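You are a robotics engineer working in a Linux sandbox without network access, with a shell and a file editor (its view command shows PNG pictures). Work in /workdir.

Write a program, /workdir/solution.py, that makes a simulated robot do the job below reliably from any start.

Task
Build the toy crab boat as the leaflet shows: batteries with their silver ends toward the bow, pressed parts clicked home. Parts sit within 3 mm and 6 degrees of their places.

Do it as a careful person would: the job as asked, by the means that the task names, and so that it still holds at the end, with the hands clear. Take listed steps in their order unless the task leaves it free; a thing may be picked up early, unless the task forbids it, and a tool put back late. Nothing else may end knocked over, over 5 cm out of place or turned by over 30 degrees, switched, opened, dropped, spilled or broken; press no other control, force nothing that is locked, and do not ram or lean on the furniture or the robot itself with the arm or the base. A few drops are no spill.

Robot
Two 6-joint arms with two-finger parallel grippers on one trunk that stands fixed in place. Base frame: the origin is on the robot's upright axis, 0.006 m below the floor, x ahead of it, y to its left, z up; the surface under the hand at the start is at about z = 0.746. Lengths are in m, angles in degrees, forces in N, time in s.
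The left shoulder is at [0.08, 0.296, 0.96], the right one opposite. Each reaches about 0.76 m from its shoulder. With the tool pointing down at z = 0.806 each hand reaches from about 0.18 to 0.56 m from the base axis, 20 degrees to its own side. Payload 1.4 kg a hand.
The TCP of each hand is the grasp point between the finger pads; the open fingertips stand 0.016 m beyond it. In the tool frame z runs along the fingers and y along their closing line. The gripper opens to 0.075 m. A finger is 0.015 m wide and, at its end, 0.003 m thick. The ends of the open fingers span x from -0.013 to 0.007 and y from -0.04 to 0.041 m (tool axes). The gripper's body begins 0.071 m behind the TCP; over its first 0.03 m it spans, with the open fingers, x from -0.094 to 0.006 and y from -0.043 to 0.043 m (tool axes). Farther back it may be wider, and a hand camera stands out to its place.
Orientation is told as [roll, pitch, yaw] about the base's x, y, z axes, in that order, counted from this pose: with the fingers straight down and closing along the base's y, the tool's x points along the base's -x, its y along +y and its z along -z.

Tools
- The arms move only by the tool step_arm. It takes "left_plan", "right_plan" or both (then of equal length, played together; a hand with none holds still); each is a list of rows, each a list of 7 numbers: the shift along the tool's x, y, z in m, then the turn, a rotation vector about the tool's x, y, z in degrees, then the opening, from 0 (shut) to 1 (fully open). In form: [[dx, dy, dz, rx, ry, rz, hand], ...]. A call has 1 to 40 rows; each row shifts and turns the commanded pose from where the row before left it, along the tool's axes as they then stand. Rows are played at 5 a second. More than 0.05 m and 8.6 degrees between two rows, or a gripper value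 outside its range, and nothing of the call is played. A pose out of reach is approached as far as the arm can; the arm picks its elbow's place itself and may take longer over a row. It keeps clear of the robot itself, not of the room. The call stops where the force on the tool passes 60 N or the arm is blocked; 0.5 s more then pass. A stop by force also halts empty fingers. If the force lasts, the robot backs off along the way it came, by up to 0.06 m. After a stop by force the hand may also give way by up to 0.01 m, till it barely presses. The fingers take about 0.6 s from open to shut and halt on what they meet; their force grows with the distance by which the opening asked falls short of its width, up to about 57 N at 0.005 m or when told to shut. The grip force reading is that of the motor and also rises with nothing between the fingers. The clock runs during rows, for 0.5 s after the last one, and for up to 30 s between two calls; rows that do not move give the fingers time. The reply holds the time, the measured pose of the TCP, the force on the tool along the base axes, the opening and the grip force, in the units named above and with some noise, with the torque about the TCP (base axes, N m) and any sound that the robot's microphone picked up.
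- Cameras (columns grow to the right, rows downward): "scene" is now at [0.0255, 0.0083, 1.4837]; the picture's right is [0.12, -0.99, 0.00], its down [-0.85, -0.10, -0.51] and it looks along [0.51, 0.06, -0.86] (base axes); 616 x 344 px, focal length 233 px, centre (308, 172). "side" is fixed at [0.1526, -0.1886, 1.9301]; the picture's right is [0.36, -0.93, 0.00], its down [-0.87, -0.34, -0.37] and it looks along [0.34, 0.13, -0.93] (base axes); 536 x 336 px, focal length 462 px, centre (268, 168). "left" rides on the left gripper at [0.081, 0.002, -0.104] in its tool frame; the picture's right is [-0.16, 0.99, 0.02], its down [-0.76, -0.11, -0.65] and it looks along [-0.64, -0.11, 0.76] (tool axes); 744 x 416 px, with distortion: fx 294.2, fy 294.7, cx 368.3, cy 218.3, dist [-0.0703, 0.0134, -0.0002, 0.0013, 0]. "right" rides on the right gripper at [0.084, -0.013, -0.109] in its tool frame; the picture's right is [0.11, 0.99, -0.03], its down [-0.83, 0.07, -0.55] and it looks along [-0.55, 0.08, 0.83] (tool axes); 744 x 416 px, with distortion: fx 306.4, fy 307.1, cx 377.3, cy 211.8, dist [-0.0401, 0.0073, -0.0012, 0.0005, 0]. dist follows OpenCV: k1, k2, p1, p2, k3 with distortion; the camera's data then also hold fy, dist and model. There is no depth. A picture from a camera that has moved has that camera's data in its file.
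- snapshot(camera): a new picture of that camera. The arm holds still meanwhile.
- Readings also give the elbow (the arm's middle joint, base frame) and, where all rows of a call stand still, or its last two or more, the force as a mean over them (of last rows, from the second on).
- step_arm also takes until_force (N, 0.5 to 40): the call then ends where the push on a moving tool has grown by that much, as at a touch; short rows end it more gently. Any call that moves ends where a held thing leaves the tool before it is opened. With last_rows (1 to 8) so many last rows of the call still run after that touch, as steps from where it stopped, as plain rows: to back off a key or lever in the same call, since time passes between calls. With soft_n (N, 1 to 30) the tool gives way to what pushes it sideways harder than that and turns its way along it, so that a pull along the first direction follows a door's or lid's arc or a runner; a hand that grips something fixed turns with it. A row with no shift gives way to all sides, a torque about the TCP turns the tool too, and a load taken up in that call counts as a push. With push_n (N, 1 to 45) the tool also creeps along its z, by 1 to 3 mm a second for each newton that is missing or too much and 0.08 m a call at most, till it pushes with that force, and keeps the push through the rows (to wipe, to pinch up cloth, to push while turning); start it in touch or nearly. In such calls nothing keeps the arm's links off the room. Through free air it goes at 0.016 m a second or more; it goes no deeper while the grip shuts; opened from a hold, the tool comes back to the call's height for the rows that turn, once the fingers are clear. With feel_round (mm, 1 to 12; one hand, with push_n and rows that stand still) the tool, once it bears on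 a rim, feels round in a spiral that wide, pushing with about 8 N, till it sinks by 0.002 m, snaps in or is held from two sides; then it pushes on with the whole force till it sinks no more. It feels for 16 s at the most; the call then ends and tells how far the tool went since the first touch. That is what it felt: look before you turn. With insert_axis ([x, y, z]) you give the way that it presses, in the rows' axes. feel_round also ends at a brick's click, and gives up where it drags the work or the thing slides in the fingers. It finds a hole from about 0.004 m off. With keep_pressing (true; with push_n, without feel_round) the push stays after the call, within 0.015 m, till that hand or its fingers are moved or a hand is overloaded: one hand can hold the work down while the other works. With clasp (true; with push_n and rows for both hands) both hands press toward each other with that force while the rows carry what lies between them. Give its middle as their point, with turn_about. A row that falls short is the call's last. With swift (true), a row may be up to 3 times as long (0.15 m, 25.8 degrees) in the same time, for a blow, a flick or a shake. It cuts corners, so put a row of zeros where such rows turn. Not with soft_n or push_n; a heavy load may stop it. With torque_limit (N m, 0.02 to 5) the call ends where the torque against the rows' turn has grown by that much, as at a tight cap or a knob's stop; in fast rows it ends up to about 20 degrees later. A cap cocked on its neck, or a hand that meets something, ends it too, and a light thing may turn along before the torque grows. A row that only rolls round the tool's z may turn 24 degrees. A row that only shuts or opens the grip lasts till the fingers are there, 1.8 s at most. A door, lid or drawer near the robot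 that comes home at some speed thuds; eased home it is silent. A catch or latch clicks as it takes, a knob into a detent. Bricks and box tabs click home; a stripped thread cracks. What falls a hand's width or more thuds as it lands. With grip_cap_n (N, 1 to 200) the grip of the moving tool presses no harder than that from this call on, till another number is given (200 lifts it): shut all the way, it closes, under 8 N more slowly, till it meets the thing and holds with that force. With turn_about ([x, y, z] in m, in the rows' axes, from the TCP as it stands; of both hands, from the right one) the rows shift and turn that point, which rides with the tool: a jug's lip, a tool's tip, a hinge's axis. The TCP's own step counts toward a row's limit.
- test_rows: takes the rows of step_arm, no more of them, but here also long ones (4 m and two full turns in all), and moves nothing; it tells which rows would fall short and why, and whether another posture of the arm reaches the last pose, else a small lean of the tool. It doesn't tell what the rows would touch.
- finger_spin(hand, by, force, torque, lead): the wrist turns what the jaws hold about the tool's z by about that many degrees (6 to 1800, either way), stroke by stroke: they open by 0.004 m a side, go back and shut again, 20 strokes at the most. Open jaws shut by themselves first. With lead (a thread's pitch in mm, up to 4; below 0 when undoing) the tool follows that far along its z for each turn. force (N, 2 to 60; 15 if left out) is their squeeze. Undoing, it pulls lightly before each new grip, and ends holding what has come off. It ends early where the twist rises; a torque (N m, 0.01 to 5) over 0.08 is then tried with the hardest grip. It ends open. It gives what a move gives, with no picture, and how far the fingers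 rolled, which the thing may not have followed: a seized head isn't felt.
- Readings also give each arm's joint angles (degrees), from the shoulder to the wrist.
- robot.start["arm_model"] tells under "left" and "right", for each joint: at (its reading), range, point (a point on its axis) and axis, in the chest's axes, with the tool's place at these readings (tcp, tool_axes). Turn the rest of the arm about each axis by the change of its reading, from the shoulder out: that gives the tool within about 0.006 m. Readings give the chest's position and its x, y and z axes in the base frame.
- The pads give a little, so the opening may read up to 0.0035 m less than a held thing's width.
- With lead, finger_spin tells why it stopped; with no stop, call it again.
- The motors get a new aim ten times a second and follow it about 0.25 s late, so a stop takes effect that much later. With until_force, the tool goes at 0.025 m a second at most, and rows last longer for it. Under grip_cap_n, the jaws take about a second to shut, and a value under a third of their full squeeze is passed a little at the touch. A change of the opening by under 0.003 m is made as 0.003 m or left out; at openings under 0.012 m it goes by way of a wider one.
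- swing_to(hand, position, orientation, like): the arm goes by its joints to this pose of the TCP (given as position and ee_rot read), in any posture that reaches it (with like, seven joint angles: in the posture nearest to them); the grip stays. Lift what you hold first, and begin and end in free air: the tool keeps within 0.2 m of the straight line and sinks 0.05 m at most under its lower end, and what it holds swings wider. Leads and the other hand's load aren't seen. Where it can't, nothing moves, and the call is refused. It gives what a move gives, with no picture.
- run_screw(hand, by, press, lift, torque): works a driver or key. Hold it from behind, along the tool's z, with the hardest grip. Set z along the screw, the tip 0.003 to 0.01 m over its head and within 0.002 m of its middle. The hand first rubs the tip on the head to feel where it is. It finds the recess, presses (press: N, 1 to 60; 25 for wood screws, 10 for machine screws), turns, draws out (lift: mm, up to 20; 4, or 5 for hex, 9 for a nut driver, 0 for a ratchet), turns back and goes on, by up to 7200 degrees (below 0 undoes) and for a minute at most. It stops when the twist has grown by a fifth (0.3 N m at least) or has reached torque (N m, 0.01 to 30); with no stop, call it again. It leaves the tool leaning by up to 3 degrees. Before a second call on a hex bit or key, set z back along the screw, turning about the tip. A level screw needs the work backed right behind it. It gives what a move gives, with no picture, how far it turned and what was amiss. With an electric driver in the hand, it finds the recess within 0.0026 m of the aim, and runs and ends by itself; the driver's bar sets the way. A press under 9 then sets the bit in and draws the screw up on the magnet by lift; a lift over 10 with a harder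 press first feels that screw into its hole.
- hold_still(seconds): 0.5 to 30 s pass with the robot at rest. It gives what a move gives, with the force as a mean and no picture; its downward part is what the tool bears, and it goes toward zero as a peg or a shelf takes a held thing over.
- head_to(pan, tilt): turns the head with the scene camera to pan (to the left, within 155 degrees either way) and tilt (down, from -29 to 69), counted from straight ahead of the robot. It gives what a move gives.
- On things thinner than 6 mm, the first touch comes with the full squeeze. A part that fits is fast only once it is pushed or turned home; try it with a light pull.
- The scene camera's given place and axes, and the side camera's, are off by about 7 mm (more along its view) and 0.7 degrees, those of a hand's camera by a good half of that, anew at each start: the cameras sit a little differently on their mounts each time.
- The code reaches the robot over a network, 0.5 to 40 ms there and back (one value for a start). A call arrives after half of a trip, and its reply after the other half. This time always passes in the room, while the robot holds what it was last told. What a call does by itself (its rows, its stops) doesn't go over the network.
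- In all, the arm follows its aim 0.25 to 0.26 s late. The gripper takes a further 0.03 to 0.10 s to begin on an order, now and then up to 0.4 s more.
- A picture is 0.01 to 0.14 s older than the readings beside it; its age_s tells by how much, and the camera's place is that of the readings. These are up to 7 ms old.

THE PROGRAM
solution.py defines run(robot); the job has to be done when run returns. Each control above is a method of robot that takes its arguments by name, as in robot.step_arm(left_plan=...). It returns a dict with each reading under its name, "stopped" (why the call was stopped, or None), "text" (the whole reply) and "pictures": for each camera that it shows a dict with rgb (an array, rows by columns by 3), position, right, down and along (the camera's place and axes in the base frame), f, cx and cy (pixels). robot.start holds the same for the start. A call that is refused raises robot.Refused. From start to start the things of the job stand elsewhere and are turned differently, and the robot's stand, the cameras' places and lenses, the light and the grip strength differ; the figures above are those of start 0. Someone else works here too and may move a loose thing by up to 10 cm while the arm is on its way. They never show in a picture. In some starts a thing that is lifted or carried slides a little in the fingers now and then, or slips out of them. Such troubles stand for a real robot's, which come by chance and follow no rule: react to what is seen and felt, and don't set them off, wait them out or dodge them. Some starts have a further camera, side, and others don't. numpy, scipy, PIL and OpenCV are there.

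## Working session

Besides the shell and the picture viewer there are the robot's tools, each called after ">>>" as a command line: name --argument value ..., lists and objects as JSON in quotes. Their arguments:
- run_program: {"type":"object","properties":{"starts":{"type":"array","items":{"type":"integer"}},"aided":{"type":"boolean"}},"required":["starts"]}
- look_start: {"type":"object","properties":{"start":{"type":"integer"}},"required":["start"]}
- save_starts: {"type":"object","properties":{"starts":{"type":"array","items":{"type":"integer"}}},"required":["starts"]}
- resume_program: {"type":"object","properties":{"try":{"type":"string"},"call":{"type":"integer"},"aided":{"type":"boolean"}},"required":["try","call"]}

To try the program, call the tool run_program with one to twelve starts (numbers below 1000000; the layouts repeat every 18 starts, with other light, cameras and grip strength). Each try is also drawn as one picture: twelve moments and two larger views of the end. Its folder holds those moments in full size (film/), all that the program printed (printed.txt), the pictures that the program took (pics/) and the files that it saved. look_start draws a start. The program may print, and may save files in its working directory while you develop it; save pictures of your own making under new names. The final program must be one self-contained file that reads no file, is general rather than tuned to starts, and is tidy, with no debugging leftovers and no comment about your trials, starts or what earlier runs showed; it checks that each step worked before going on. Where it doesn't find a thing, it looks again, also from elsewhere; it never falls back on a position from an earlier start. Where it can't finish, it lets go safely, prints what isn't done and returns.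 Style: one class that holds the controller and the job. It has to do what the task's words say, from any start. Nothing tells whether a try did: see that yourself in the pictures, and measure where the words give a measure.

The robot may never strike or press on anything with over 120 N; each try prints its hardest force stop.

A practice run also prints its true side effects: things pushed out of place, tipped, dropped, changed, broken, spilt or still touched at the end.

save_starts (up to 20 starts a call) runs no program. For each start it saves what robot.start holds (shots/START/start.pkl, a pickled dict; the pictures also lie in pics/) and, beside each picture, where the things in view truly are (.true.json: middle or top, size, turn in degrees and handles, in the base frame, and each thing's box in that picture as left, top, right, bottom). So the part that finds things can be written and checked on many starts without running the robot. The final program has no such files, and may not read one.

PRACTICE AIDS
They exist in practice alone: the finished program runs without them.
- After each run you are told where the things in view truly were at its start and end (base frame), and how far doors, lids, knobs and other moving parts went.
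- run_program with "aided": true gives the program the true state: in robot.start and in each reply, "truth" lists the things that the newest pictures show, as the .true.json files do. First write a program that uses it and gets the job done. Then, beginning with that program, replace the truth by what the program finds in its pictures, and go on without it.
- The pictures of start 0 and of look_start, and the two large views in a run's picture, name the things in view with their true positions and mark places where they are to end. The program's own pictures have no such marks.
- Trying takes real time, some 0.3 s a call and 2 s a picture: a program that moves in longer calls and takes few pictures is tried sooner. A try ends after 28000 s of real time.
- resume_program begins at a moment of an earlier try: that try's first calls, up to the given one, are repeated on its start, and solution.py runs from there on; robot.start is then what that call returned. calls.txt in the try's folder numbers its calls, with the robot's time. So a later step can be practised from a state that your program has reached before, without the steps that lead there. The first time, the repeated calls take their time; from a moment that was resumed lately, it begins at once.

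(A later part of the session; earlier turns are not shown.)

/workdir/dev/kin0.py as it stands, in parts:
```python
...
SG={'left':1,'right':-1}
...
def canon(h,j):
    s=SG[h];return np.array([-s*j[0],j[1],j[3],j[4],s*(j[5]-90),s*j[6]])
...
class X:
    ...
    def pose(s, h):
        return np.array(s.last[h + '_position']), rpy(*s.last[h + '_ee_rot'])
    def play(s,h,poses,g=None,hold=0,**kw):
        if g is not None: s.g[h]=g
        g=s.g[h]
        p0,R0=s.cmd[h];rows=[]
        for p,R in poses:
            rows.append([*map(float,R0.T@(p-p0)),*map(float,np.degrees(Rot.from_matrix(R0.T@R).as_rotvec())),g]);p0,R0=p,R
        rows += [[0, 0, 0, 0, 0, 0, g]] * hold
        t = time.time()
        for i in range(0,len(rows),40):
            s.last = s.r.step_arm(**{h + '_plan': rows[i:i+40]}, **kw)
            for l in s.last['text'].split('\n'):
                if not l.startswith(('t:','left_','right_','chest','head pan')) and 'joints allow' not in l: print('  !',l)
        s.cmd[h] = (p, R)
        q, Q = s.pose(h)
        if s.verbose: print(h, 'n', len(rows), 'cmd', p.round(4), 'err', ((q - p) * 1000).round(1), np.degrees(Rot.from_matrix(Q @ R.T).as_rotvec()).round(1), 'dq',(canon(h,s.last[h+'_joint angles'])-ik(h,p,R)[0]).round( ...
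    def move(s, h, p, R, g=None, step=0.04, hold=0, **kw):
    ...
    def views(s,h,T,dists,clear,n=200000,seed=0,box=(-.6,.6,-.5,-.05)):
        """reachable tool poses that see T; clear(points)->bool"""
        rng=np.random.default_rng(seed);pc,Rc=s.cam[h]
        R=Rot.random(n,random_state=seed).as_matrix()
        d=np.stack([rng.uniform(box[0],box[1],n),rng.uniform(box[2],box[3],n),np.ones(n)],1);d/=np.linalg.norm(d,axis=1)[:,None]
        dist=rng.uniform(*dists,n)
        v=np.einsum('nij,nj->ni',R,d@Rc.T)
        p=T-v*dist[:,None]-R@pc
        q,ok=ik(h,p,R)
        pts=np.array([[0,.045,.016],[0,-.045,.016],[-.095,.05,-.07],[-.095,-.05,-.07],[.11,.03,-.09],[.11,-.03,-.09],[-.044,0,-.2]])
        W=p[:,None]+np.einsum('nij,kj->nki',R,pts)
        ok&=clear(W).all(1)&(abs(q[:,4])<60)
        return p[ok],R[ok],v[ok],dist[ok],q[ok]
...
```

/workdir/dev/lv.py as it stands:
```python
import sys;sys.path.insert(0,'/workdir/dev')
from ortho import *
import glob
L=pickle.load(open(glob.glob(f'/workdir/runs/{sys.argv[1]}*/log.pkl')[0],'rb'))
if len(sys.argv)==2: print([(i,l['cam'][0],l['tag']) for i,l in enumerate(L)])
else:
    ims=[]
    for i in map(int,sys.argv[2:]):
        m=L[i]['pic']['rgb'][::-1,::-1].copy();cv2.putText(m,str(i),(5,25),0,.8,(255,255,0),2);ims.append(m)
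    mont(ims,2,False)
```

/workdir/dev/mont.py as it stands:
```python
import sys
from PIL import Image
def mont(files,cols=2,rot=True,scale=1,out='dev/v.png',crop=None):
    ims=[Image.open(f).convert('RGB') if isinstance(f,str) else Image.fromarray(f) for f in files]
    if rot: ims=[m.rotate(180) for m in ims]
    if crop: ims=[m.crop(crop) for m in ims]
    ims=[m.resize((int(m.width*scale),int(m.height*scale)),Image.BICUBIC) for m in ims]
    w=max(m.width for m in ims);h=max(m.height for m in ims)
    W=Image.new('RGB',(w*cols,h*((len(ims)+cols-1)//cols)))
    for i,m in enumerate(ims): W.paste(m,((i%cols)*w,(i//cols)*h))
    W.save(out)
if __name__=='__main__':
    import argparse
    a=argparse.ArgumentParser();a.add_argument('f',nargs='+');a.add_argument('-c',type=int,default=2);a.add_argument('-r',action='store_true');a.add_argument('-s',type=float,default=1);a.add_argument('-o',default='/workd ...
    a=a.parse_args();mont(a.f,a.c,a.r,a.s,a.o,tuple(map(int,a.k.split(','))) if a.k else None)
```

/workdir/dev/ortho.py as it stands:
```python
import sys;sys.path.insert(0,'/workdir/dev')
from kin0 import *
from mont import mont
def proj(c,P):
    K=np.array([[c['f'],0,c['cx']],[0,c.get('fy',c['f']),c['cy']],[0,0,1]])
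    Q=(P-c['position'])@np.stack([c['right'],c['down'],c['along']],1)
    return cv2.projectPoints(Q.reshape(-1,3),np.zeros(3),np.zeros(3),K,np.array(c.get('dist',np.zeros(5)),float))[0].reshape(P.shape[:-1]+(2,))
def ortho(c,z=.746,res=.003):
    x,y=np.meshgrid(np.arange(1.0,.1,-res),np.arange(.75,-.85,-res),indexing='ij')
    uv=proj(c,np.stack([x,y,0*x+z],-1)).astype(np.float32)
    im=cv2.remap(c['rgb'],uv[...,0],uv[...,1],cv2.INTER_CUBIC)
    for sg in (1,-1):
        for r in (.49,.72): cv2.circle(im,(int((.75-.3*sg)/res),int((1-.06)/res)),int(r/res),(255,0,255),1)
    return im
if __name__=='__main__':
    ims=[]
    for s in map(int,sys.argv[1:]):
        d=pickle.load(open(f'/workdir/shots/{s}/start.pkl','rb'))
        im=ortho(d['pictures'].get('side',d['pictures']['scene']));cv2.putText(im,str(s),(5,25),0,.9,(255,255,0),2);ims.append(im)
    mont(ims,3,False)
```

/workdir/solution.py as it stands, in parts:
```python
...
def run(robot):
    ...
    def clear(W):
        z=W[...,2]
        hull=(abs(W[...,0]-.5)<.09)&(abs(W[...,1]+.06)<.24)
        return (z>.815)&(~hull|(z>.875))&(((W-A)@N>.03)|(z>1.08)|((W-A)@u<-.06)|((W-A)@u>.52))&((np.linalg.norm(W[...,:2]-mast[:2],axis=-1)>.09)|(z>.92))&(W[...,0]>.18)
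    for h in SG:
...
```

>>> run_program --starts '[9]' --aided true

```text
start 9: the program ran to its end; ended at 58 s after 30 calls; force stops 0; side effects: none; picture: runs/007_start9/film.png
truly, at the start (base frame, m): ballast bar middle [0.412, 0.297, 0.756], turned 87.0 degrees; toy creel middle [0.351, 0.238, 0.761], turned 150.0 degrees; toy creel middle [0.378, 0.457, 0.761], turned -57.0 degrees; fish hatch middle [0.476, 0.332, 0.758], turned 126.0 degrees; winch drum middle [0.75, 0.405, 0.759], turned -154.0 degrees; wheelhouse middle [0.49, -0.36, 0.769], turned -23.0 degrees; smoke stack middle [0.402, -0.277, 0.766], turned -1.0 degrees; boat mast middle [0.704, 0.185, 0.816], turned 18.0 degrees; life ring middle [0.427, -0.09, 0.753], turned 8.0 degrees; boat rudder middle [0.519, 0.245, 0.753], turned -58.0 degrees; battery middle [0.703, 0.322, 0.755], turned -73.0 degrees; battery middle [0.315, 0.335, 0.755], turned -21.0 degrees; boat motor middle [0.763, 0.16, 0.757], turned -111.0 degrees; boat deck middle [0.342, -0.014, 0.76], turned -94.0 degrees; cabin roof middle [0.624, -0.42, 0.76], turned -37.0 degrees; red side light middle [0.502, -0.432, 0.754], turned -86.0 degrees
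truly, at the end (base frame, m): ballast bar middle [0.412, 0.297, 0.756], turned 87.0 degrees; toy creel middle [0.351, 0.238, 0.761], turned 150.0 degrees; toy creel middle [0.378, 0.457, 0.761], turned -57.0 degrees; fish hatch middle [0.476, 0.332, 0.758], turned 126.0 degrees; winch drum middle [0.75, 0.405, 0.759], turned -154.0 degrees; wheelhouse middle [0.49, -0.36, 0.769], turned -23.0 degrees; smoke stack middle [0.402, -0.277, 0.766], turned -1.0 degrees; boat mast middle [0.704, 0.185, 0.816], turned 18.0 degrees; life ring middle [0.427, -0.09, 0.753], turned 8.0 degrees; boat rudder middle [0.519, 0.245, 0.753], turned -58.0 degrees; battery middle [0.703, 0.322, 0.755], turned -73.0 degrees; battery middle [0.315, 0.335, 0.755], turned -21.0 degrees; boat motor middle [0.763, 0.16, 0.757], turned -111.0 degrees; boat deck middle [0.342, -0.014, 0.76], turned -94.0 degrees; cabin roof middle [0.624, -0.42, 0.76], turned -37.0 degrees; red side light middle [0.502, -0.432, 0.754], turned -86.0 degrees
skip hull
skip hull
skip hull
skip hull
skip hull
skip hull
skip hull
skip hull
skip hull
skip hull
skip hull
skip hull
skip deck
skip deck
skip deck
skip deck
skip deck
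skip deck
skip deck
skip deck
skip rack
skip rack
skip rack
skip rack
skip ballast bar
skip ballast bar
skip ballast bar
skip toy creel
skip toy creel
skip toy creel
skip toy creel
skip toy creel
skip toy creel
skip fish hatch
skip fish hatch
skip fish hatch
skip winch drum
skip winch drum
skip winch drum
skip boat mast
skip boat mast
skip boat mast
skip boat rudder
skip boat rudder
skip boat rudder
skip battery
skip battery
skip battery
skip battery
skip battery
skip battery
none boat motor
False
skip hull
skip hull
skip hull
skip hull
skip hull
skip hull
skip hull
skip hull
skip hull
skip hull
skip hull
skip hull
skip hull
skip hull
skip hull
skip hull
skip deck
skip deck
skip deck
skip deck
skip deck
skip deck
skip deck
skip deck
skip wheelhouse
skip wheelhouse
skip wheelhouse
skip smoke stack
skip smoke stack
skip smoke stack
skip life ring
skip life ring
skip life ring
skip cabin roof
skip cabin roof
skip cabin roof
skip red side light
skip red side light
skip red side light
skip green
skip green
skip green
False
```

```bash
cd /workdir; sed -i 's/(W\[...,0\]>.18)/(W[...,0]>.11)/' solution.py; python3 dev/lv.py 007 2 4 6 10 14 16
```

```text
(no output)
```

View /workdir/dev/v.png

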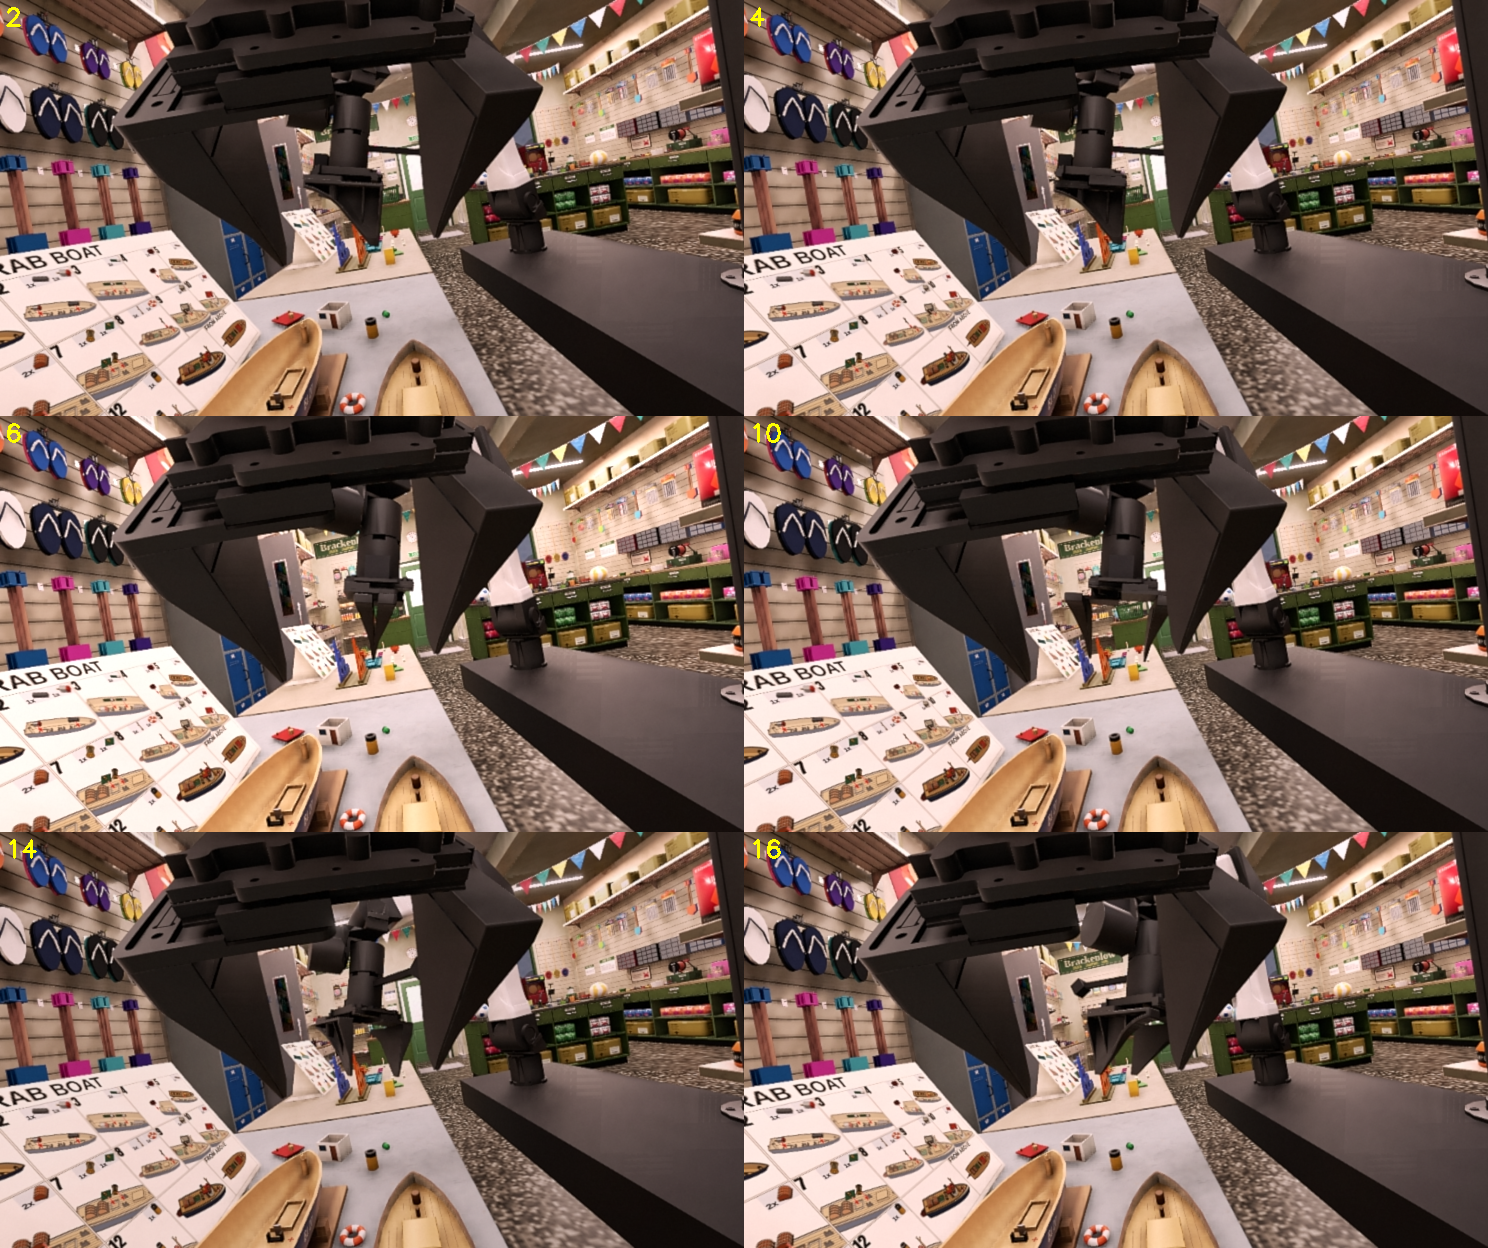

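>>> run_program --starts '[9]' --aided true

```text
start 9: the program ran to its end; ended at 542 s after 350 calls; force stops 0; side effects: none; picture: runs/008_start9/film.png
truly, at the start (base frame, m): ballast bar middle [0.412, 0.297, 0.756], turned 87.0 degrees; toy creel middle [0.351, 0.238, 0.761], turned 150.0 degrees; toy creel middle [0.378, 0.457, 0.761], turned -57.0 degrees; fish hatch middle [0.476, 0.332, 0.758], turned 126.0 degrees; winch drum middle [0.75, 0.405, 0.759], turned -154.0 degrees; wheelhouse middle [0.49, -0.36, 0.769], turned -23.0 degrees; smoke stack middle [0.402, -0.277, 0.766], turned -1.0 degrees; boat mast middle [0.704, 0.185, 0.816], turned 18.0 degrees; life ring middle [0.427, -0.09, 0.753], turned 8.0 degrees; boat rudder middle [0.519, 0.245, 0.753], turned -58.0 degrees; battery middle [0.703, 0.322, 0.755], turned -73.0 degrees; battery middle [0.315, 0.335, 0.755], turned -21.0 degrees; boat motor middle [0.763, 0.16, 0.757], turned -111.0 degrees; boat deck middle [0.342, -0.014, 0.76], turned -94.0 degrees; cabin roof middle [0.624, -0.42, 0.76], turned -37.0 degrees; red side light middle [0.502, -0.432, 0.754], turned -86.0 degrees
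truly, at the end (base frame, m): ballast bar middle [0.412, 0.297, 0.756], turned 87.0 degrees; toy creel middle [0.351, 0.238, 0.761], turned 150.0 degrees; toy creel middle [0.378, 0.457, 0.761], turned -57.0 degrees; fish hatch middle [0.476, 0.332, 0.758], turned 126.0 degrees; winch drum middle [0.75, 0.405, 0.759], turned -154.0 degrees; wheelhouse middle [0.49, -0.36, 0.769], turned -23.0 degrees; smoke stack middle [0.402, -0.277, 0.766], turned -1.0 degrees; boat mast middle [0.704, 0.185, 0.816], turned 18.0 degrees; life ring middle [0.427, -0.09, 0.753], turned 8.0 degrees; boat rudder middle [0.519, 0.245, 0.753], turned -58.0 degrees; battery middle [0.702, 0.373, 0.755], turned -73.0 degrees; battery middle [0.315, 0.335, 0.755], turned -21.0 degrees; boat motor middle [0.763, 0.16, 0.757], turned -111.0 degrees; boat deck middle [0.342, -0.014, 0.76], turned -94.0 degrees; cabin roof middle [0.624, -0.42, 0.76], turned -37.0 degrees; red side light middle [0.502, -0.432, 0.754], turned -86.0 degrees
  ! left hand out of reach, approached as far as the arm can: row 1 (row 1: the arm would meet the robot's body; short by 0.004 m and 1.0 degrees)
none boat motor
True
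True
```

```bash
cd /workdir; cat > dev/sfm.py <<'E'
import sys;sys.path.insert(0,'/workdir/dev')
from ortho import *
import scipy.sparse as sp, glob
def Kof(c): return np.array([[c['f'],0,c['cx']],[0,c.get('fy',c['f']),c['cy']],[0,0,1]])
def norm(c,uv): return cv2.undistortPointsIter(np.array(uv,float).reshape(-1,1,2),Kof(c),np.array(c.get('dist',np.zeros(5)),float),None,None,(3,30,1e-9)).reshape(-1,2)
def Rof(c):
    U,_,V=np.linalg.svd(np.stack([c['right'],c['down'],c['along']],1));return U@V
def tracks(L,off=0.0):
    masks={}
    for h in SG:
        S=np.array([l['pic']['rgb'].max(2) for l in L if l['cam']==h])
        if len(S): masks[h]=1-cv2.dilate((np.percentile(S,80,axis=0)<110).astype(np.uint8),np.ones((13,13)))
    sift=cv2.SIFT_create(1500,contrastThreshold=.02,enable_precise_upscale=True);F=[]
    for l in L:
        k,d=sift.detectAndCompute(l['pic']['rgb'],masks.get(l['cam']))
        d=np.sqrt(d/d.sum(1,keepdims=True));uv=np.array([a.pt for a in k])
        F.append((uv,d,norm(l['pic'],uv+off)))
    par={}
    def find(a):
        while par.setdefault(a,a)!=a: par[a]=par[par[a]];a=par[a]
        return a
    for i in range(len(L)):
        for j in range(i):
            S=F[i][1]@F[j][1].T;b=S.argmax(1);s1=S[np.arange(len(b)),b];mut=S.argmax(0)[b]==np.arange(len(b));S[np.arange(len(b)),b]=0
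            a=np.nonzero(mut&((1-s1)<.55*(1-S.max(1))))[0];b=b[a]
            if len(a)<15: continue
            E,m=cv2.findEssentialMat(F[i][2][a],F[j][2][b],np.eye(3),cv2.USAC_FAST,.999,1/300)
            if m is None or m.sum()<14: continue
            R1,R2,t=cv2.decomposeEssentialMat(E[:3]);R0=Rof(L[j]['pic']).T@Rof(L[i]['pic'])
            if min(Rot.from_matrix(R@R0.T).magnitude() for R in(R1,R2))>.25: continue
            for u,v in zip(a[m.ravel()>0],b[m.ravel()>0]): par[find((i,u))]=find((j,v))
    T={}
    for a in list(par): T.setdefault(find(a),[]).append(a)
    obs=[];n=0
    for t in T.values():
        if len(t)>=3 and len({a[0] for a in t})==len(t):
            obs+=[(i,n,*F[i][0][u]) for i,u in t];n+=1
    return np.array(obs)
def skew(v):
    S=np.zeros(v.shape[:-1]+(3,3));S[...,0,1]=-v[...,2];S[...,0,2]=v[...,1];S[...,1,2]=-v[...,0];return S-S.swapaxes(-1,-2)
def ba(L,obs,off=0.0,init=None):
    ci=obs[:,0].astype(int);pi=obs[:,1].astype(int);xy=np.zeros((len(obs),2));nc=len(L);npt=pi.max()+1
    for i,l in enumerate(L):
        if (ci==i).any(): xy[ci==i]=norm(l['pic'],obs[ci==i,2:]+off)
    R0=np.array([Rof(l['pic']) for l in L]);C0=np.array([l['pic']['position'] for l in L]);R=R0.copy();C=C0.copy()
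    if init: R,C=init[0].copy(),init[1].copy()
    def tri():
        d=np.einsum('nij,nj->ni',R[ci],np.c_[xy,np.ones(len(xy))]);d/=np.linalg.norm(d,axis=1)[:,None]
        M=np.eye(3)-d[:,:,None]*d[:,None];A=np.zeros((npt,3,3));b=np.zeros((npt,3));e=1e-5
        np.add.at(A,pi,M+e*np.eye(3));np.add.at(b,pi,np.einsum('nij,nj->ni',M,C[ci])+e*(C[ci]+d))
        X=np.linalg.solve(A,b[...,None])[...,0]
        bad=((X[pi]-C[ci])*d).sum(1)<.04;X[pi[bad]]=(C[ci]+d*1.5)[bad]
        return X
    for it,sc in enumerate(([30]*6+[10]*6+[3]*6 if not init else [])+[1]*6+[.5]*12):
        if it%6==0 and sc>.5: X=tri()
        Q=np.einsum('nji,nj->ni',R[ci],X[pi]-C[ci]);z=np.maximum(Q[:,2],.02);r=(Q[:,:2]/z[:,None]-xy)*300
        e=np.linalg.norm(r,axis=1);w=np.sqrt(1/(1+(e/sc)**2))*(Q[:,2]>.02)/sc
        D=np.zeros((len(r),2,3));D[:,0,0]=D[:,1,1]=1/z;D[:,:,2]=-Q[:,:2]/z[:,None]**2;D=300*w[:,None,None]*D@R[ci].swapaxes(1,2)
        Jc=np.concatenate([-D,D@skew(X[pi]-C[ci])],2);r=r*w[:,None]
        A=sp.bsr_matrix((Jc,ci,np.arange(len(r)+1)),shape=(2*len(r),6*nc));B=sp.bsr_matrix((D,pi,np.arange(len(r)+1)),shape=(2*len(r),3*npt))
        V=np.zeros((npt,3,3));np.add.at(V,pi,D.swapaxes(1,2)@D);Vi=sp.bsr_matrix((np.linalg.inv(V+np.eye(3)*(3 if sc<3 else .3)),np.arange(npt),np.arange(npt+1)))
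        W=A.T@B;Y=W@Vi;pw=np.tile([1/.02]*3+[1/.07]*3,nc)**2
        dp=np.c_[C-C0,Rot.from_matrix(R@R0.swapaxes(1,2)).as_rotvec()].ravel()
        S=(A.T@A-Y@W.T).toarray()+np.diag(pw);gb=B.T@r.ravel()
        dc=-np.linalg.solve(S,A.T@r.ravel()-Y@gb+pw*dp);X=X-(Vi@(gb+W.T@dc)).reshape(-1,3);dc=dc.reshape(-1,6)
        C=C+dc[:,:3];R=Rot.from_rotvec(dc[:,3:]).as_matrix()@R
    print('obs',len(e),'median',np.median(e),'inl',(e<1).mean())
    return R,C,X,np.bincount(ci[e<1],minlength=nc),e
if __name__=='__main__':
    f=glob.glob(f'/workdir/runs/{sys.argv[1]}*')[0]
    L=pickle.load(open(f+'/log.pkl','rb'))
    obs=tracks(L);R,C,X,n,e=ba(L,obs);print(n)
    for off in(-.5,.5): ba(L,obs,off,(R,C))
    pickle.dump((obs,R,C,X,n,e),open(f+'/sfm.pkl','wb'))
E
time python3 dev/sfm.py 008; python3 dev/lv.py 008
```

```text
obs 35769 median 0.15281478360629713 inl 0.8995778467387961
[  17   56  129  268  273   79   71  182  463  256   94  242  388  339  105  317  260  511  155  343  408  206   97  214    1   69  174   24  291  155  242  390  125  210  155   78  152  125   69
  175  129   67  177   40    7  273  291   67  145   42  165   15  357  194  418  256  260  329  392  217  157  227  389  473  182  234  207  456  257  277  118  464   45  255  520  540  274   68
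  231  309   35  240  255  177  390  191   60   85    0   11  286   98  182    0  241 1096  317 1106  222 1195  525 1198  532 1193  602 1133  496 1062  380 1110  327]
obs 35769 median 0.15807878565893166 inl 0.8977047163745142
obs 35769 median 0.150854646852101 inl 0.8991864463641701
[(0, 's', ''), (1, 's', ''), (2, 'l', 'hull'), (3, 'l', 'hull'), (4, 'l', 'hull'), (5, 'l', 'hull'), (6, 'l', 'hull'), (7, 'l', 'hull'), (8, 'l', 'hull'), (9, 'l', 'hull'), (10, 'l', 'hull'), (11, 'l', 'hull'), (12, 'l', 'hull'), (13, 'l', 'hull'), (14, 'l', 'deck'), (15, 'l', 'deck'), (16, 'l', 'deck'), (17, 'l', 'deck'), (18, 'l', 'deck'), (19, 'l', 'deck'), (20, 'l', 'deck'), (21, 'l', 'deck'), (22, 'l', 'rack'), (23, 'l', 'rack'), (24, 'l', 'rack'), (25, 'l', 'rack'), (26, 'l', 'ballast bar'), (27, 'l', 'ballast bar'), (28, 'l', 'ballast bar'), (29, 'l', 'toy creel'), (30, 'l', 'toy creel'), (31, 'l', 'toy creel'), (32, 'l', 'toy creel'), (33, 'l', 'toy creel'), (34, 'l', 'toy creel'), (35, 'l', 'fish hatch'), (36, 'l', 'fish hatch'), (37, 'l', 'fish hatch'), (38, 'l', 'winch drum'), (39, 'l', 'winch drum'), (40, 'l', 'winch drum'), (41, 'l', 'boat mast'), (42, 'l', 'boat mast'), (43, 'l', 'boat mast'), (44, 'l', 'boat rudder'), (45, 'l', 'boat rudder'), (46, 'l', 'boat rudder'), (47, 'l', 'battery'), (48, 'l', 'battery'), (49, 'l', 'battery'), (50, 'l', 'battery'), (51, 'l', 'battery'), (52, 'l', 'battery'), (53, 'r', 'hull'), (54, 'r', 'hull'), (55, 'r', 'hull'), (56, 'r', 'hull'), (57, 'r', 'hull'), (58, 'r', 'hull'), (59, 'r', 'hull'), (60, 'r', 'hull'), (61, 'r', 'hull'), (62, 'r', 'hull'), (63, 'r', 'hull'), (64, 'r', 'hull'), (65, 'r', 'hull'), (66, 'r', 'hull'), (67, 'r', 'hull'), (68, 'r', 'hull'), (69, 'r', 'deck'), (70, 'r', 'deck'), (71, 'r', 'deck'), (72, 'r', 'deck'), (73,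 'r', 'deck'), (74, 'r', 'deck'), (75, 'r', 'deck'), (76, 'r', 'deck'), (77, 'r', 'wheelhouse'), (78, 'r', 'wheelhouse'), (79, 'r', 'wheelhouse'), (80, 'r', 'smoke stack'), (81, 'r', 'smoke stack'), (82, 'r', 'smoke stack'), (83, 'r', 'life ring'), (84, 'r', 'life ring'), (85, 'r', 'life ring'), (86, 'r', 'cabin roof'), (87, 'r', 'cabin roof'), (88, 'r', 'cabin roof'), (89, 'r', 'red side light'), (90, 'r', 'red side light'), (91, 'r', 'red side light'), (92, 'r', 'green'), (93, 'r', 'green'), (94, 'r', 'green'), (95, 'l', 'grip'), (96, 'r', 'own'), (97, 'l', 'grip'), (98, 'r', 'own'), (99, 'l', 'grip'), (100, 'r', 'own'), (101, 'l', 'grip'), (102, 'r', 'own'), (103, 'l', 'grip'), (104, 'r', 'own'), (105, 'l', 'grip'), (106, 'r', 'own'), (107, 'l', 'grip'), (108, 'r', 'own'), (109, 'l', 'grip'), (110, 'r', 'own')]
real	1m8.822s
user	2m2.555s
sys	0m2.092s
```

```bash
cd /workdir; cat > dev/errfit.py <<'E'
import sys;sys.path.insert(0,'/workdir/dev')
from sfm import *
from scipy.optimize import least_squares
f=glob.glob(f'/workdir/runs/{sys.argv[1]}*')[0]
L=pickle.load(open(f+'/log.pkl','rb'));obs,R,C,X,n,e=pickle.load(open(f+'/sfm.pkl','rb'))
I=[i for i,l in enumerate(L) if l['cam'] in SG and n[i]>120 and i<97]
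def frames(h,q):
    q=np.radians(q);p=np.array([0.06,0.3*SG[h],0.96]);O=[p];A=[np.array([0,0,1.])];R=rz(q[0]);p=p+R@[.02,0,0];O+=[p];A+=[R[:,1]]*3
    R=R@ry(q[1]);p=p+R@[0,0,.264];O+=[p];R=R@ry(q[2]-np.pi/2);p=p+R@[.245,0,.06];O+=[p];R=R@ry(q[3]-np.pi/2);p=p+R@[0,0,-.074];O+=[p,p];A+=[R[:,0]]
    R=R@rx(q[4])@rz(q[5]);A+=[R[:,2]];g=p+R@[0,0,-.07]
    M=[(1.4,(O[1]+O[2])/2,1),(1.,(O[2]+O[3])/2,2),(.45,(O[3]+O[4])/2,3),(.4,O[4],4),(.6,g,5)]
    return np.array([sum(np.cross(c-O[j],[0,0,-9.8*m])@A[j] for m,c,k in M if k>=j) for j in range(6)])
D=[]
for i in I:
    l=L[i];h=l['cam'];r=l['read'];p=np.array(r[h+'_position']);Rt=rpy(*r[h+'_ee_rot']);q=canon(h,r[h+'_joint angles']);p,Rt=fk(h,q)
    D.append((h,q,frames(h,q),ik(h,*l['cmd'][h])[0]-q,Rt.T@(l['pic']['position']-p),Rt.T@Rof(l['pic']),C[i],R[i]))
def model(feats):
    nf=len(feats);N=6+6*nf
    def res(x,raw=False):
        G=Rot.from_rotvec(x[:3]).as_matrix();out=[]
        for h,q,tau,dq,pc,Rc,Ct,Rt in D:
            y=x[7+N*(h=='right'):][:N];F=dict(one=np.ones(6),tau=tau,sg=np.tanh(tau/.05),dq=np.tanh(dq/.3),lin=(q-[0,40,80,45,0,0])/57.3,s=np.sin(np.radians(q)),c=np.cos(np.radians(q)),s2=np.sin(2*np.radians(q)),c2=np.cos(2*np.radians(q)))
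            p,Q=fk(h,q+sum(y[6+6*k:12+6*k]*F[a] for k,a in enumerate(feats)))
            Cm=p+Q@(pc+y[:3]/1e3);Rm=Q@Rot.from_rotvec(np.radians(y[3:6])).as_matrix()@Rc
            out.append(np.r_[(G@(Ct-[.4,0,.9])*(1+x[6])+[.4,0,.9]+x[3:6]-Cm)*1e3,np.degrees(Rot.from_matrix(G@Rt@Rm.T).as_rotvec())*5])
        if raw: return np.array(out)
        return np.r_[np.ravel(out),x[7:]*np.tile([.1]*3+[1]*3+[.2]*6*nf,2)]
    s=least_squares(res,np.zeros(7+2*N),loss='soft_l1',max_nfev=15);r=res(s.x,True)
    print(feats,'rms mm',np.sqrt((r[:,:3]**2).mean(0)).round(2),'deg',np.sqrt((r[:,3:]**2).mean(0)).round(2)/5,'med',np.median(abs(r),0).round(2));print(s.x[:7]);print(s.x[7:].reshape(2,-1,6).swapaxes(0,1).reshape(-1,12).round(2))
    return s.x,r
model(['one']);model(['one','tau']);model(['one','tau','dq']);model(['one','tau','sg']);x,r=model(['one','tau','sg','lin'])
E
time python3 dev/errfit.py 008
```

```text
['one'] rms mm [0.94 0.97 0.54] deg [0.192 0.222 0.172] med [0.6  0.83 0.4  0.61 0.68 0.58]
[ 0.0013 -0.0027  0.0037  0.0034 -0.0011 -0.0049  0.0088]
[[-2.11  1.2  -0.98  0.05  0.23  0.07  2.67 -1.67  1.5  -0.46  0.29 -0.04]
 [-0.32  1.14 -0.76 -0.6   0.74  1.11  0.25  0.59  0.12 -1.22 -1.14 -0.12]]
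['one', 'tau'] rms mm [0.74 0.93 0.45] deg [0.102 0.098 0.16 ] med [0.41 0.63 0.26 0.37 0.36 0.69]
[ 0.001  -0.0005  0.0033  0.0027 -0.0013 -0.0052  0.0069]
[[-2.37  0.93  0.3   0.05  0.03  0.04  2.71 -1.56  2.82 -0.47  0.17 -0.02]
 [-0.41  0.88 -1.37 -0.53  0.72  1.17  0.27 -0.03 -0.09 -1.14 -1.11 -0.14]
 [ 0.    0.01  0.16  0.48  1.41  0.    0.    0.05  0.06  0.63  0.68  0.  ]]
['one', 'tau', 'dq'] rms mm [0.57 0.48 0.4 ] deg [0.094 0.076 0.056] med [0.23 0.24 0.25 0.36 0.3  0.24]
[ 0.0001 -0.0004  0.0047  0.0027 -0.0008 -0.0044  0.0069]
[[-2.09  0.77 -0.19  0.07  0.04  0.01  2.51 -1.57  1.62 -0.48  0.19 -0.02]
 [-0.31  0.74 -1.1  -0.48  0.66  1.15  0.37  0.02  0.08 -1.07 -1.14 -0.11]
 [ 0.    0.02  0.11  0.48  1.37 -0.   -0.    0.06 -0.02  0.56  0.52 -0.  ]
 [-0.2  -0.07 -0.01 -0.02 -0.02 -0.05 -0.21 -0.05 -0.   -0.02 -0.08 -0.08]]
['one', 'tau', 'sg'] rms mm [0.74 0.93 0.43] deg [0.094 0.084 0.162] med [0.42 0.66 0.27 0.27 0.34 0.74]
[ 0.001  -0.001   0.0036  0.0028 -0.0012 -0.005   0.0072]
[[-2.28  0.87  0.27  0.06  0.04  0.03  2.75 -1.54  2.71 -0.49  0.19 -0.02]
 [-0.39  0.4  -0.59 -0.51  0.74  1.15  0.28 -0.01  0.   -1.15 -1.12 -0.13]
 [ 0.    0.02  0.11  0.34  0.95 -0.    0.    0.05  0.04  0.44 -0.27 -0.  ]
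 [-0.    0.4  -0.59  0.1   0.09 -0.    0.   -0.01  0.    0.1   0.17  0.  ]]
['one', 'tau', 'sg', 'lin'] rms mm [0.71 0.9  0.42] deg [0.1   0.074 0.156] med [0.41 0.6  0.27 0.29 0.27 0.59]
[ 0.0008 -0.0009  0.0055  0.0035 -0.0004 -0.0049  0.0076]
[[-2.26  0.94  0.47  0.07  0.04  0.03  2.81 -1.63  2.89 -0.5   0.17 -0.01]
 [-0.24  0.55 -0.79 -0.43  0.72  1.12  0.42 -0.48 -0.23 -0.9  -1.13 -0.1 ]
 [ 0.   -0.01  0.17  0.43  0.86  0.   -0.    0.17  0.01  0.54 -0.2   0.  ]
 [-0.    0.55 -0.79  0.09  0.09  0.    0.   -0.48 -0.23  0.1   0.18 -0.  ]
 [ 0.04  0.36  0.18  0.14 -0.04  0.03 -0.19 -0.69  0.31  0.2  -0.03 -0.  ]]
real	0m24.313s
user	0m29.832s
sys	0m0.128s
```

```bash
cd /workdir; sed -i '$d' dev/errfit.py; cat >> dev/errfit.py <<'E'
x,r=model(['one','tau','dq'])
G=Rot.from_rotvec(x[:3]).as_matrix();out=[]
for i,l in enumerate(L):
    c=dict(l['pic']);h=l['cam'];Rn=G@R[i];Cn=G@(C[i]-[.4,0,.9])*(1+x[6])+[.4,0,.9]+x[3:6]
    if h in SG:
        rd=l['read'];q=canon(h,rd[h+'_joint angles']);p,Rt=fk(h,q);pc,Rc=Rt.T@(c['position']-p),Rt.T@Rof(c);y=x[7+24*(h=='right'):][:24]
        p,Q=fk(h,q+y[6:12]+y[12:18]*frames(h,q)+y[18:]*np.tanh((ik(h,*l['cmd'][h])[0]-q)/.3))
        Cm=p+Q@(pc+y[:3]/1e3);Rm=Q@Rot.from_rotvec(np.radians(y[3:6])).as_matrix()@Rc
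        if n[i]<50 or np.linalg.norm(Cm-Cn)>.002: Cn,Rn=Cm,Rm;print(i,end=' ')
    c['tools']={}
    for g in SG:
        q=canon(g,l['read'][g+'_joint angles']);y=x[7+24*(g=='right'):][:24]
        c['tools'][g]=fk(g,q+y[6:12]+y[12:18]*frames(g,q)+y[18:]*np.tanh((ik(g,*l['cmd'][g])[0]-q)/.3))+(l['read'][g+'_opening'],)
    c.update(position=Cn,right=Rn[:,0],down=Rn[:,1],along=Rn[:,2],tag=l['tag'],cam=h,truth=l['truth']);out.append(c)
pickle.dump(out,open(f+'/cams.pkl','wb'))
E
python3 dev/errfit.py 008 | tail -1
cat > dev/zoom.py <<'E'
import sys;sys.path.insert(0,'/workdir/dev')
from sfm import *
def virt(c,T,size,n):
    T=np.array(T);a=T-c['position'];d=np.linalg.norm(a);a/=d;r=np.cross(a,[0,0,1]);r/=np.linalg.norm(r);dn=np.cross(a,r)
    w,hh=(n,n) if np.isscalar(n) else n
    v=dict(position=c['position'],right=r,down=dn,along=a,f=w*d/size,cx=w/2,cy=hh/2)
    y,x=np.mgrid[:hh,:w];P=v['position']+a+r*((x-w/2)/v['f'])[...,None]+dn*((y-hh/2)/v['f'])[...,None]
    uv=proj(c,P).astype(np.float32);v['rgb']=cv2.remap(c['rgb'],uv[...,0],uv[...,1],cv2.INTER_CUBIC);return v
if __name__=='__main__':
    Cs=pickle.load(open('/workdir/runs/008_start9/cams.pkl','rb'));tr=Cs[1]['truth']+[dict(name='green',centre=[.372,-.36,.755],size=[.03]*3)]
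    ims=[]
    for i in map(int,sys.argv[1:]):
        c=Cs[i];t=min([t for t in tr if t['name']==c['tag']],key=lambda t:np.linalg.norm(proj(c,np.array(t['centre']))-[372,130]))
        v=virt(c,t['centre'],max(t['size'])*1.5,260);cv2.putText(v['rgb'],str(i),(5,25),0,.8,(255,255,0),2);ims.append(v['rgb'])
    mont(ims,6,False)
E
python3 dev/zoom.py 26 27 28 29 30 31 {35..46} 50 51 52 77 78 79 80 81 82 83 84 85; cp dev/v.png dev/v2.png; python3 dev/zoom.py {86..94} 32 33 34
```

```text
24 25 27 34 35 38 40 41 43 44 47 49 51 72 76 80 86 88 89 93 
```

View /workdir/dev/v2.png

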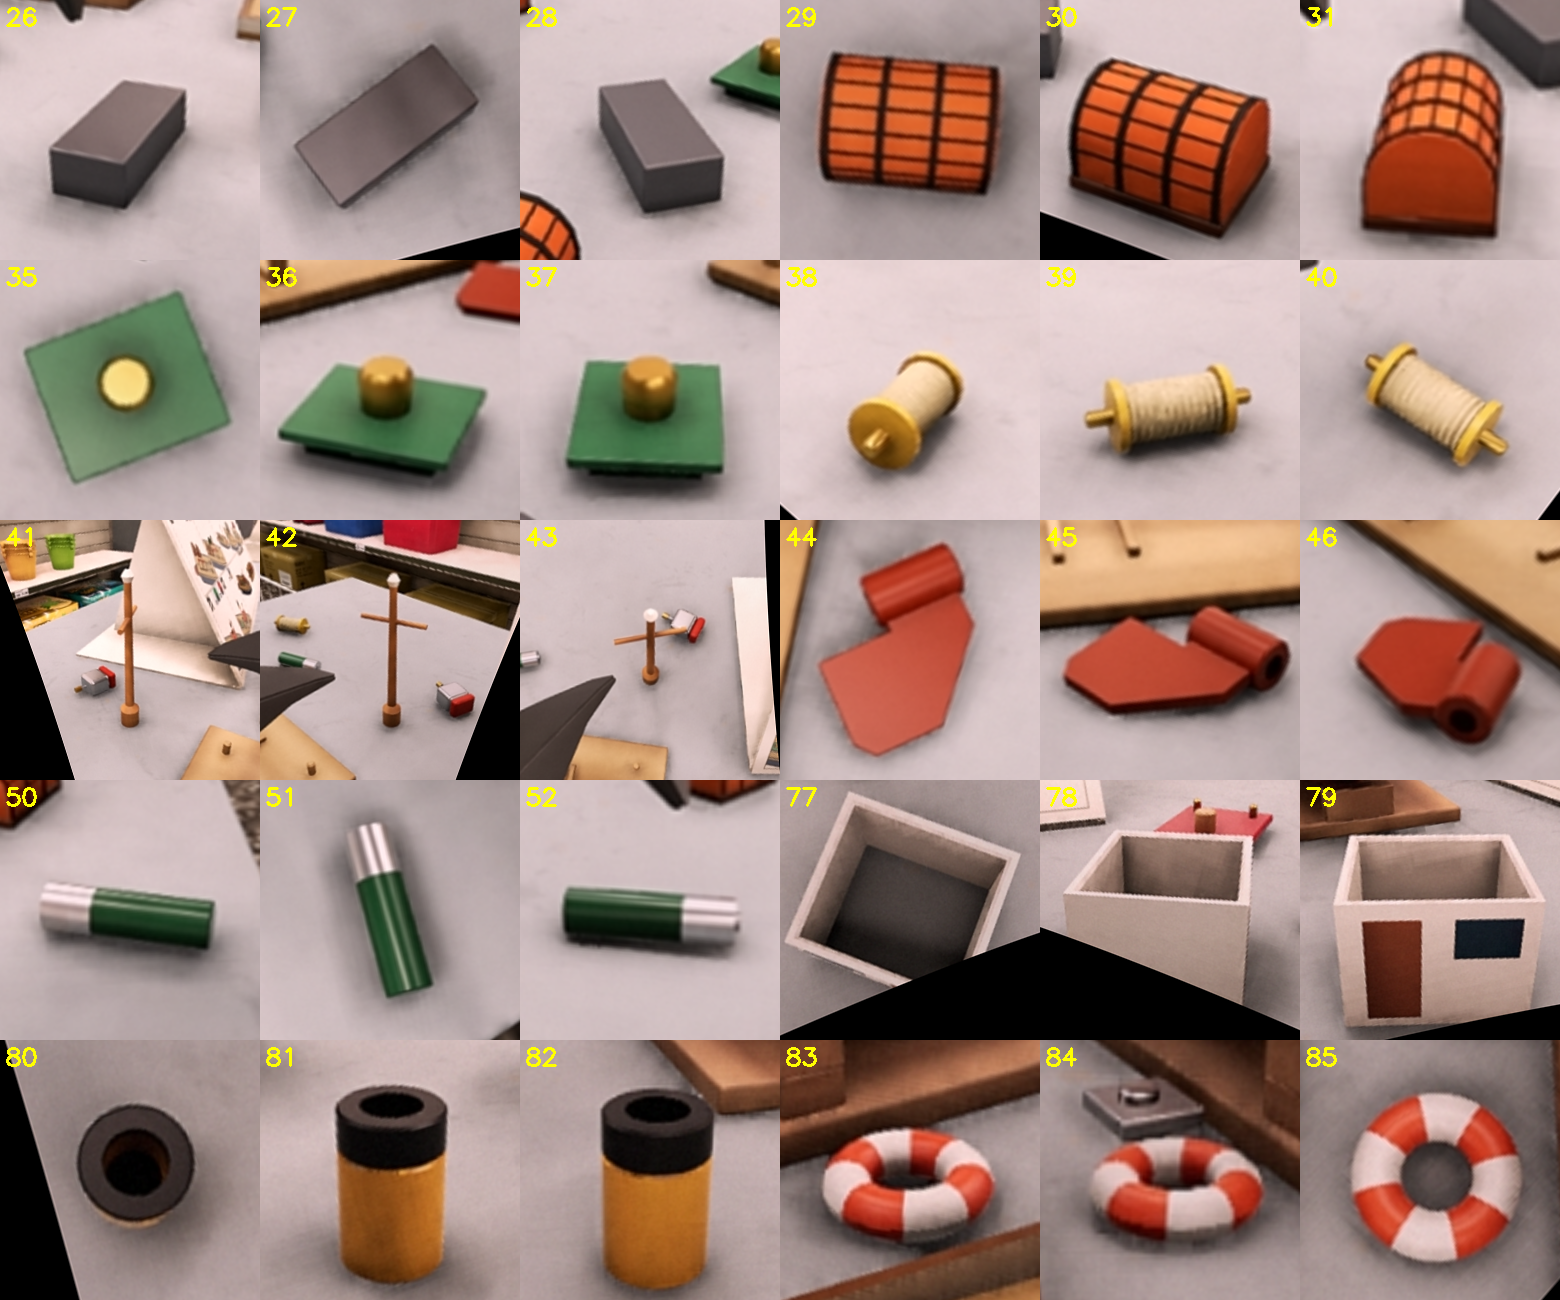

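View /workdir/dev/v.png

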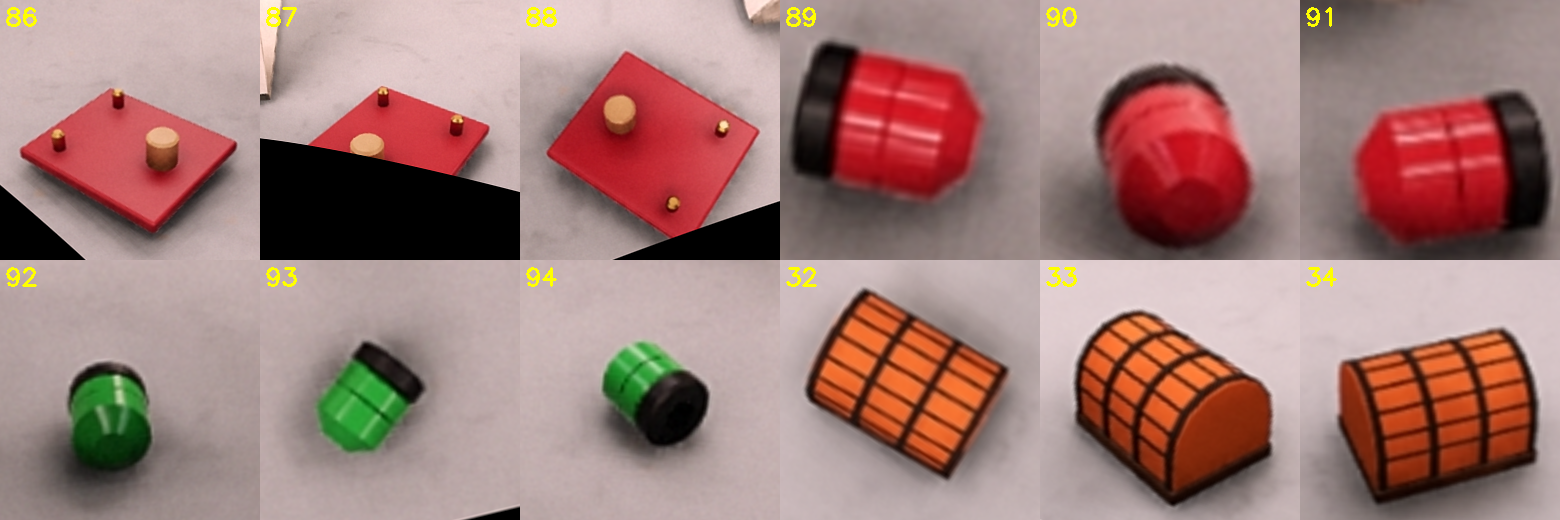

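```bash
cd /workdir; python3 dev/lv.py 008 3 7 58 62 66 22 16 74
```

```text
(no output)
```

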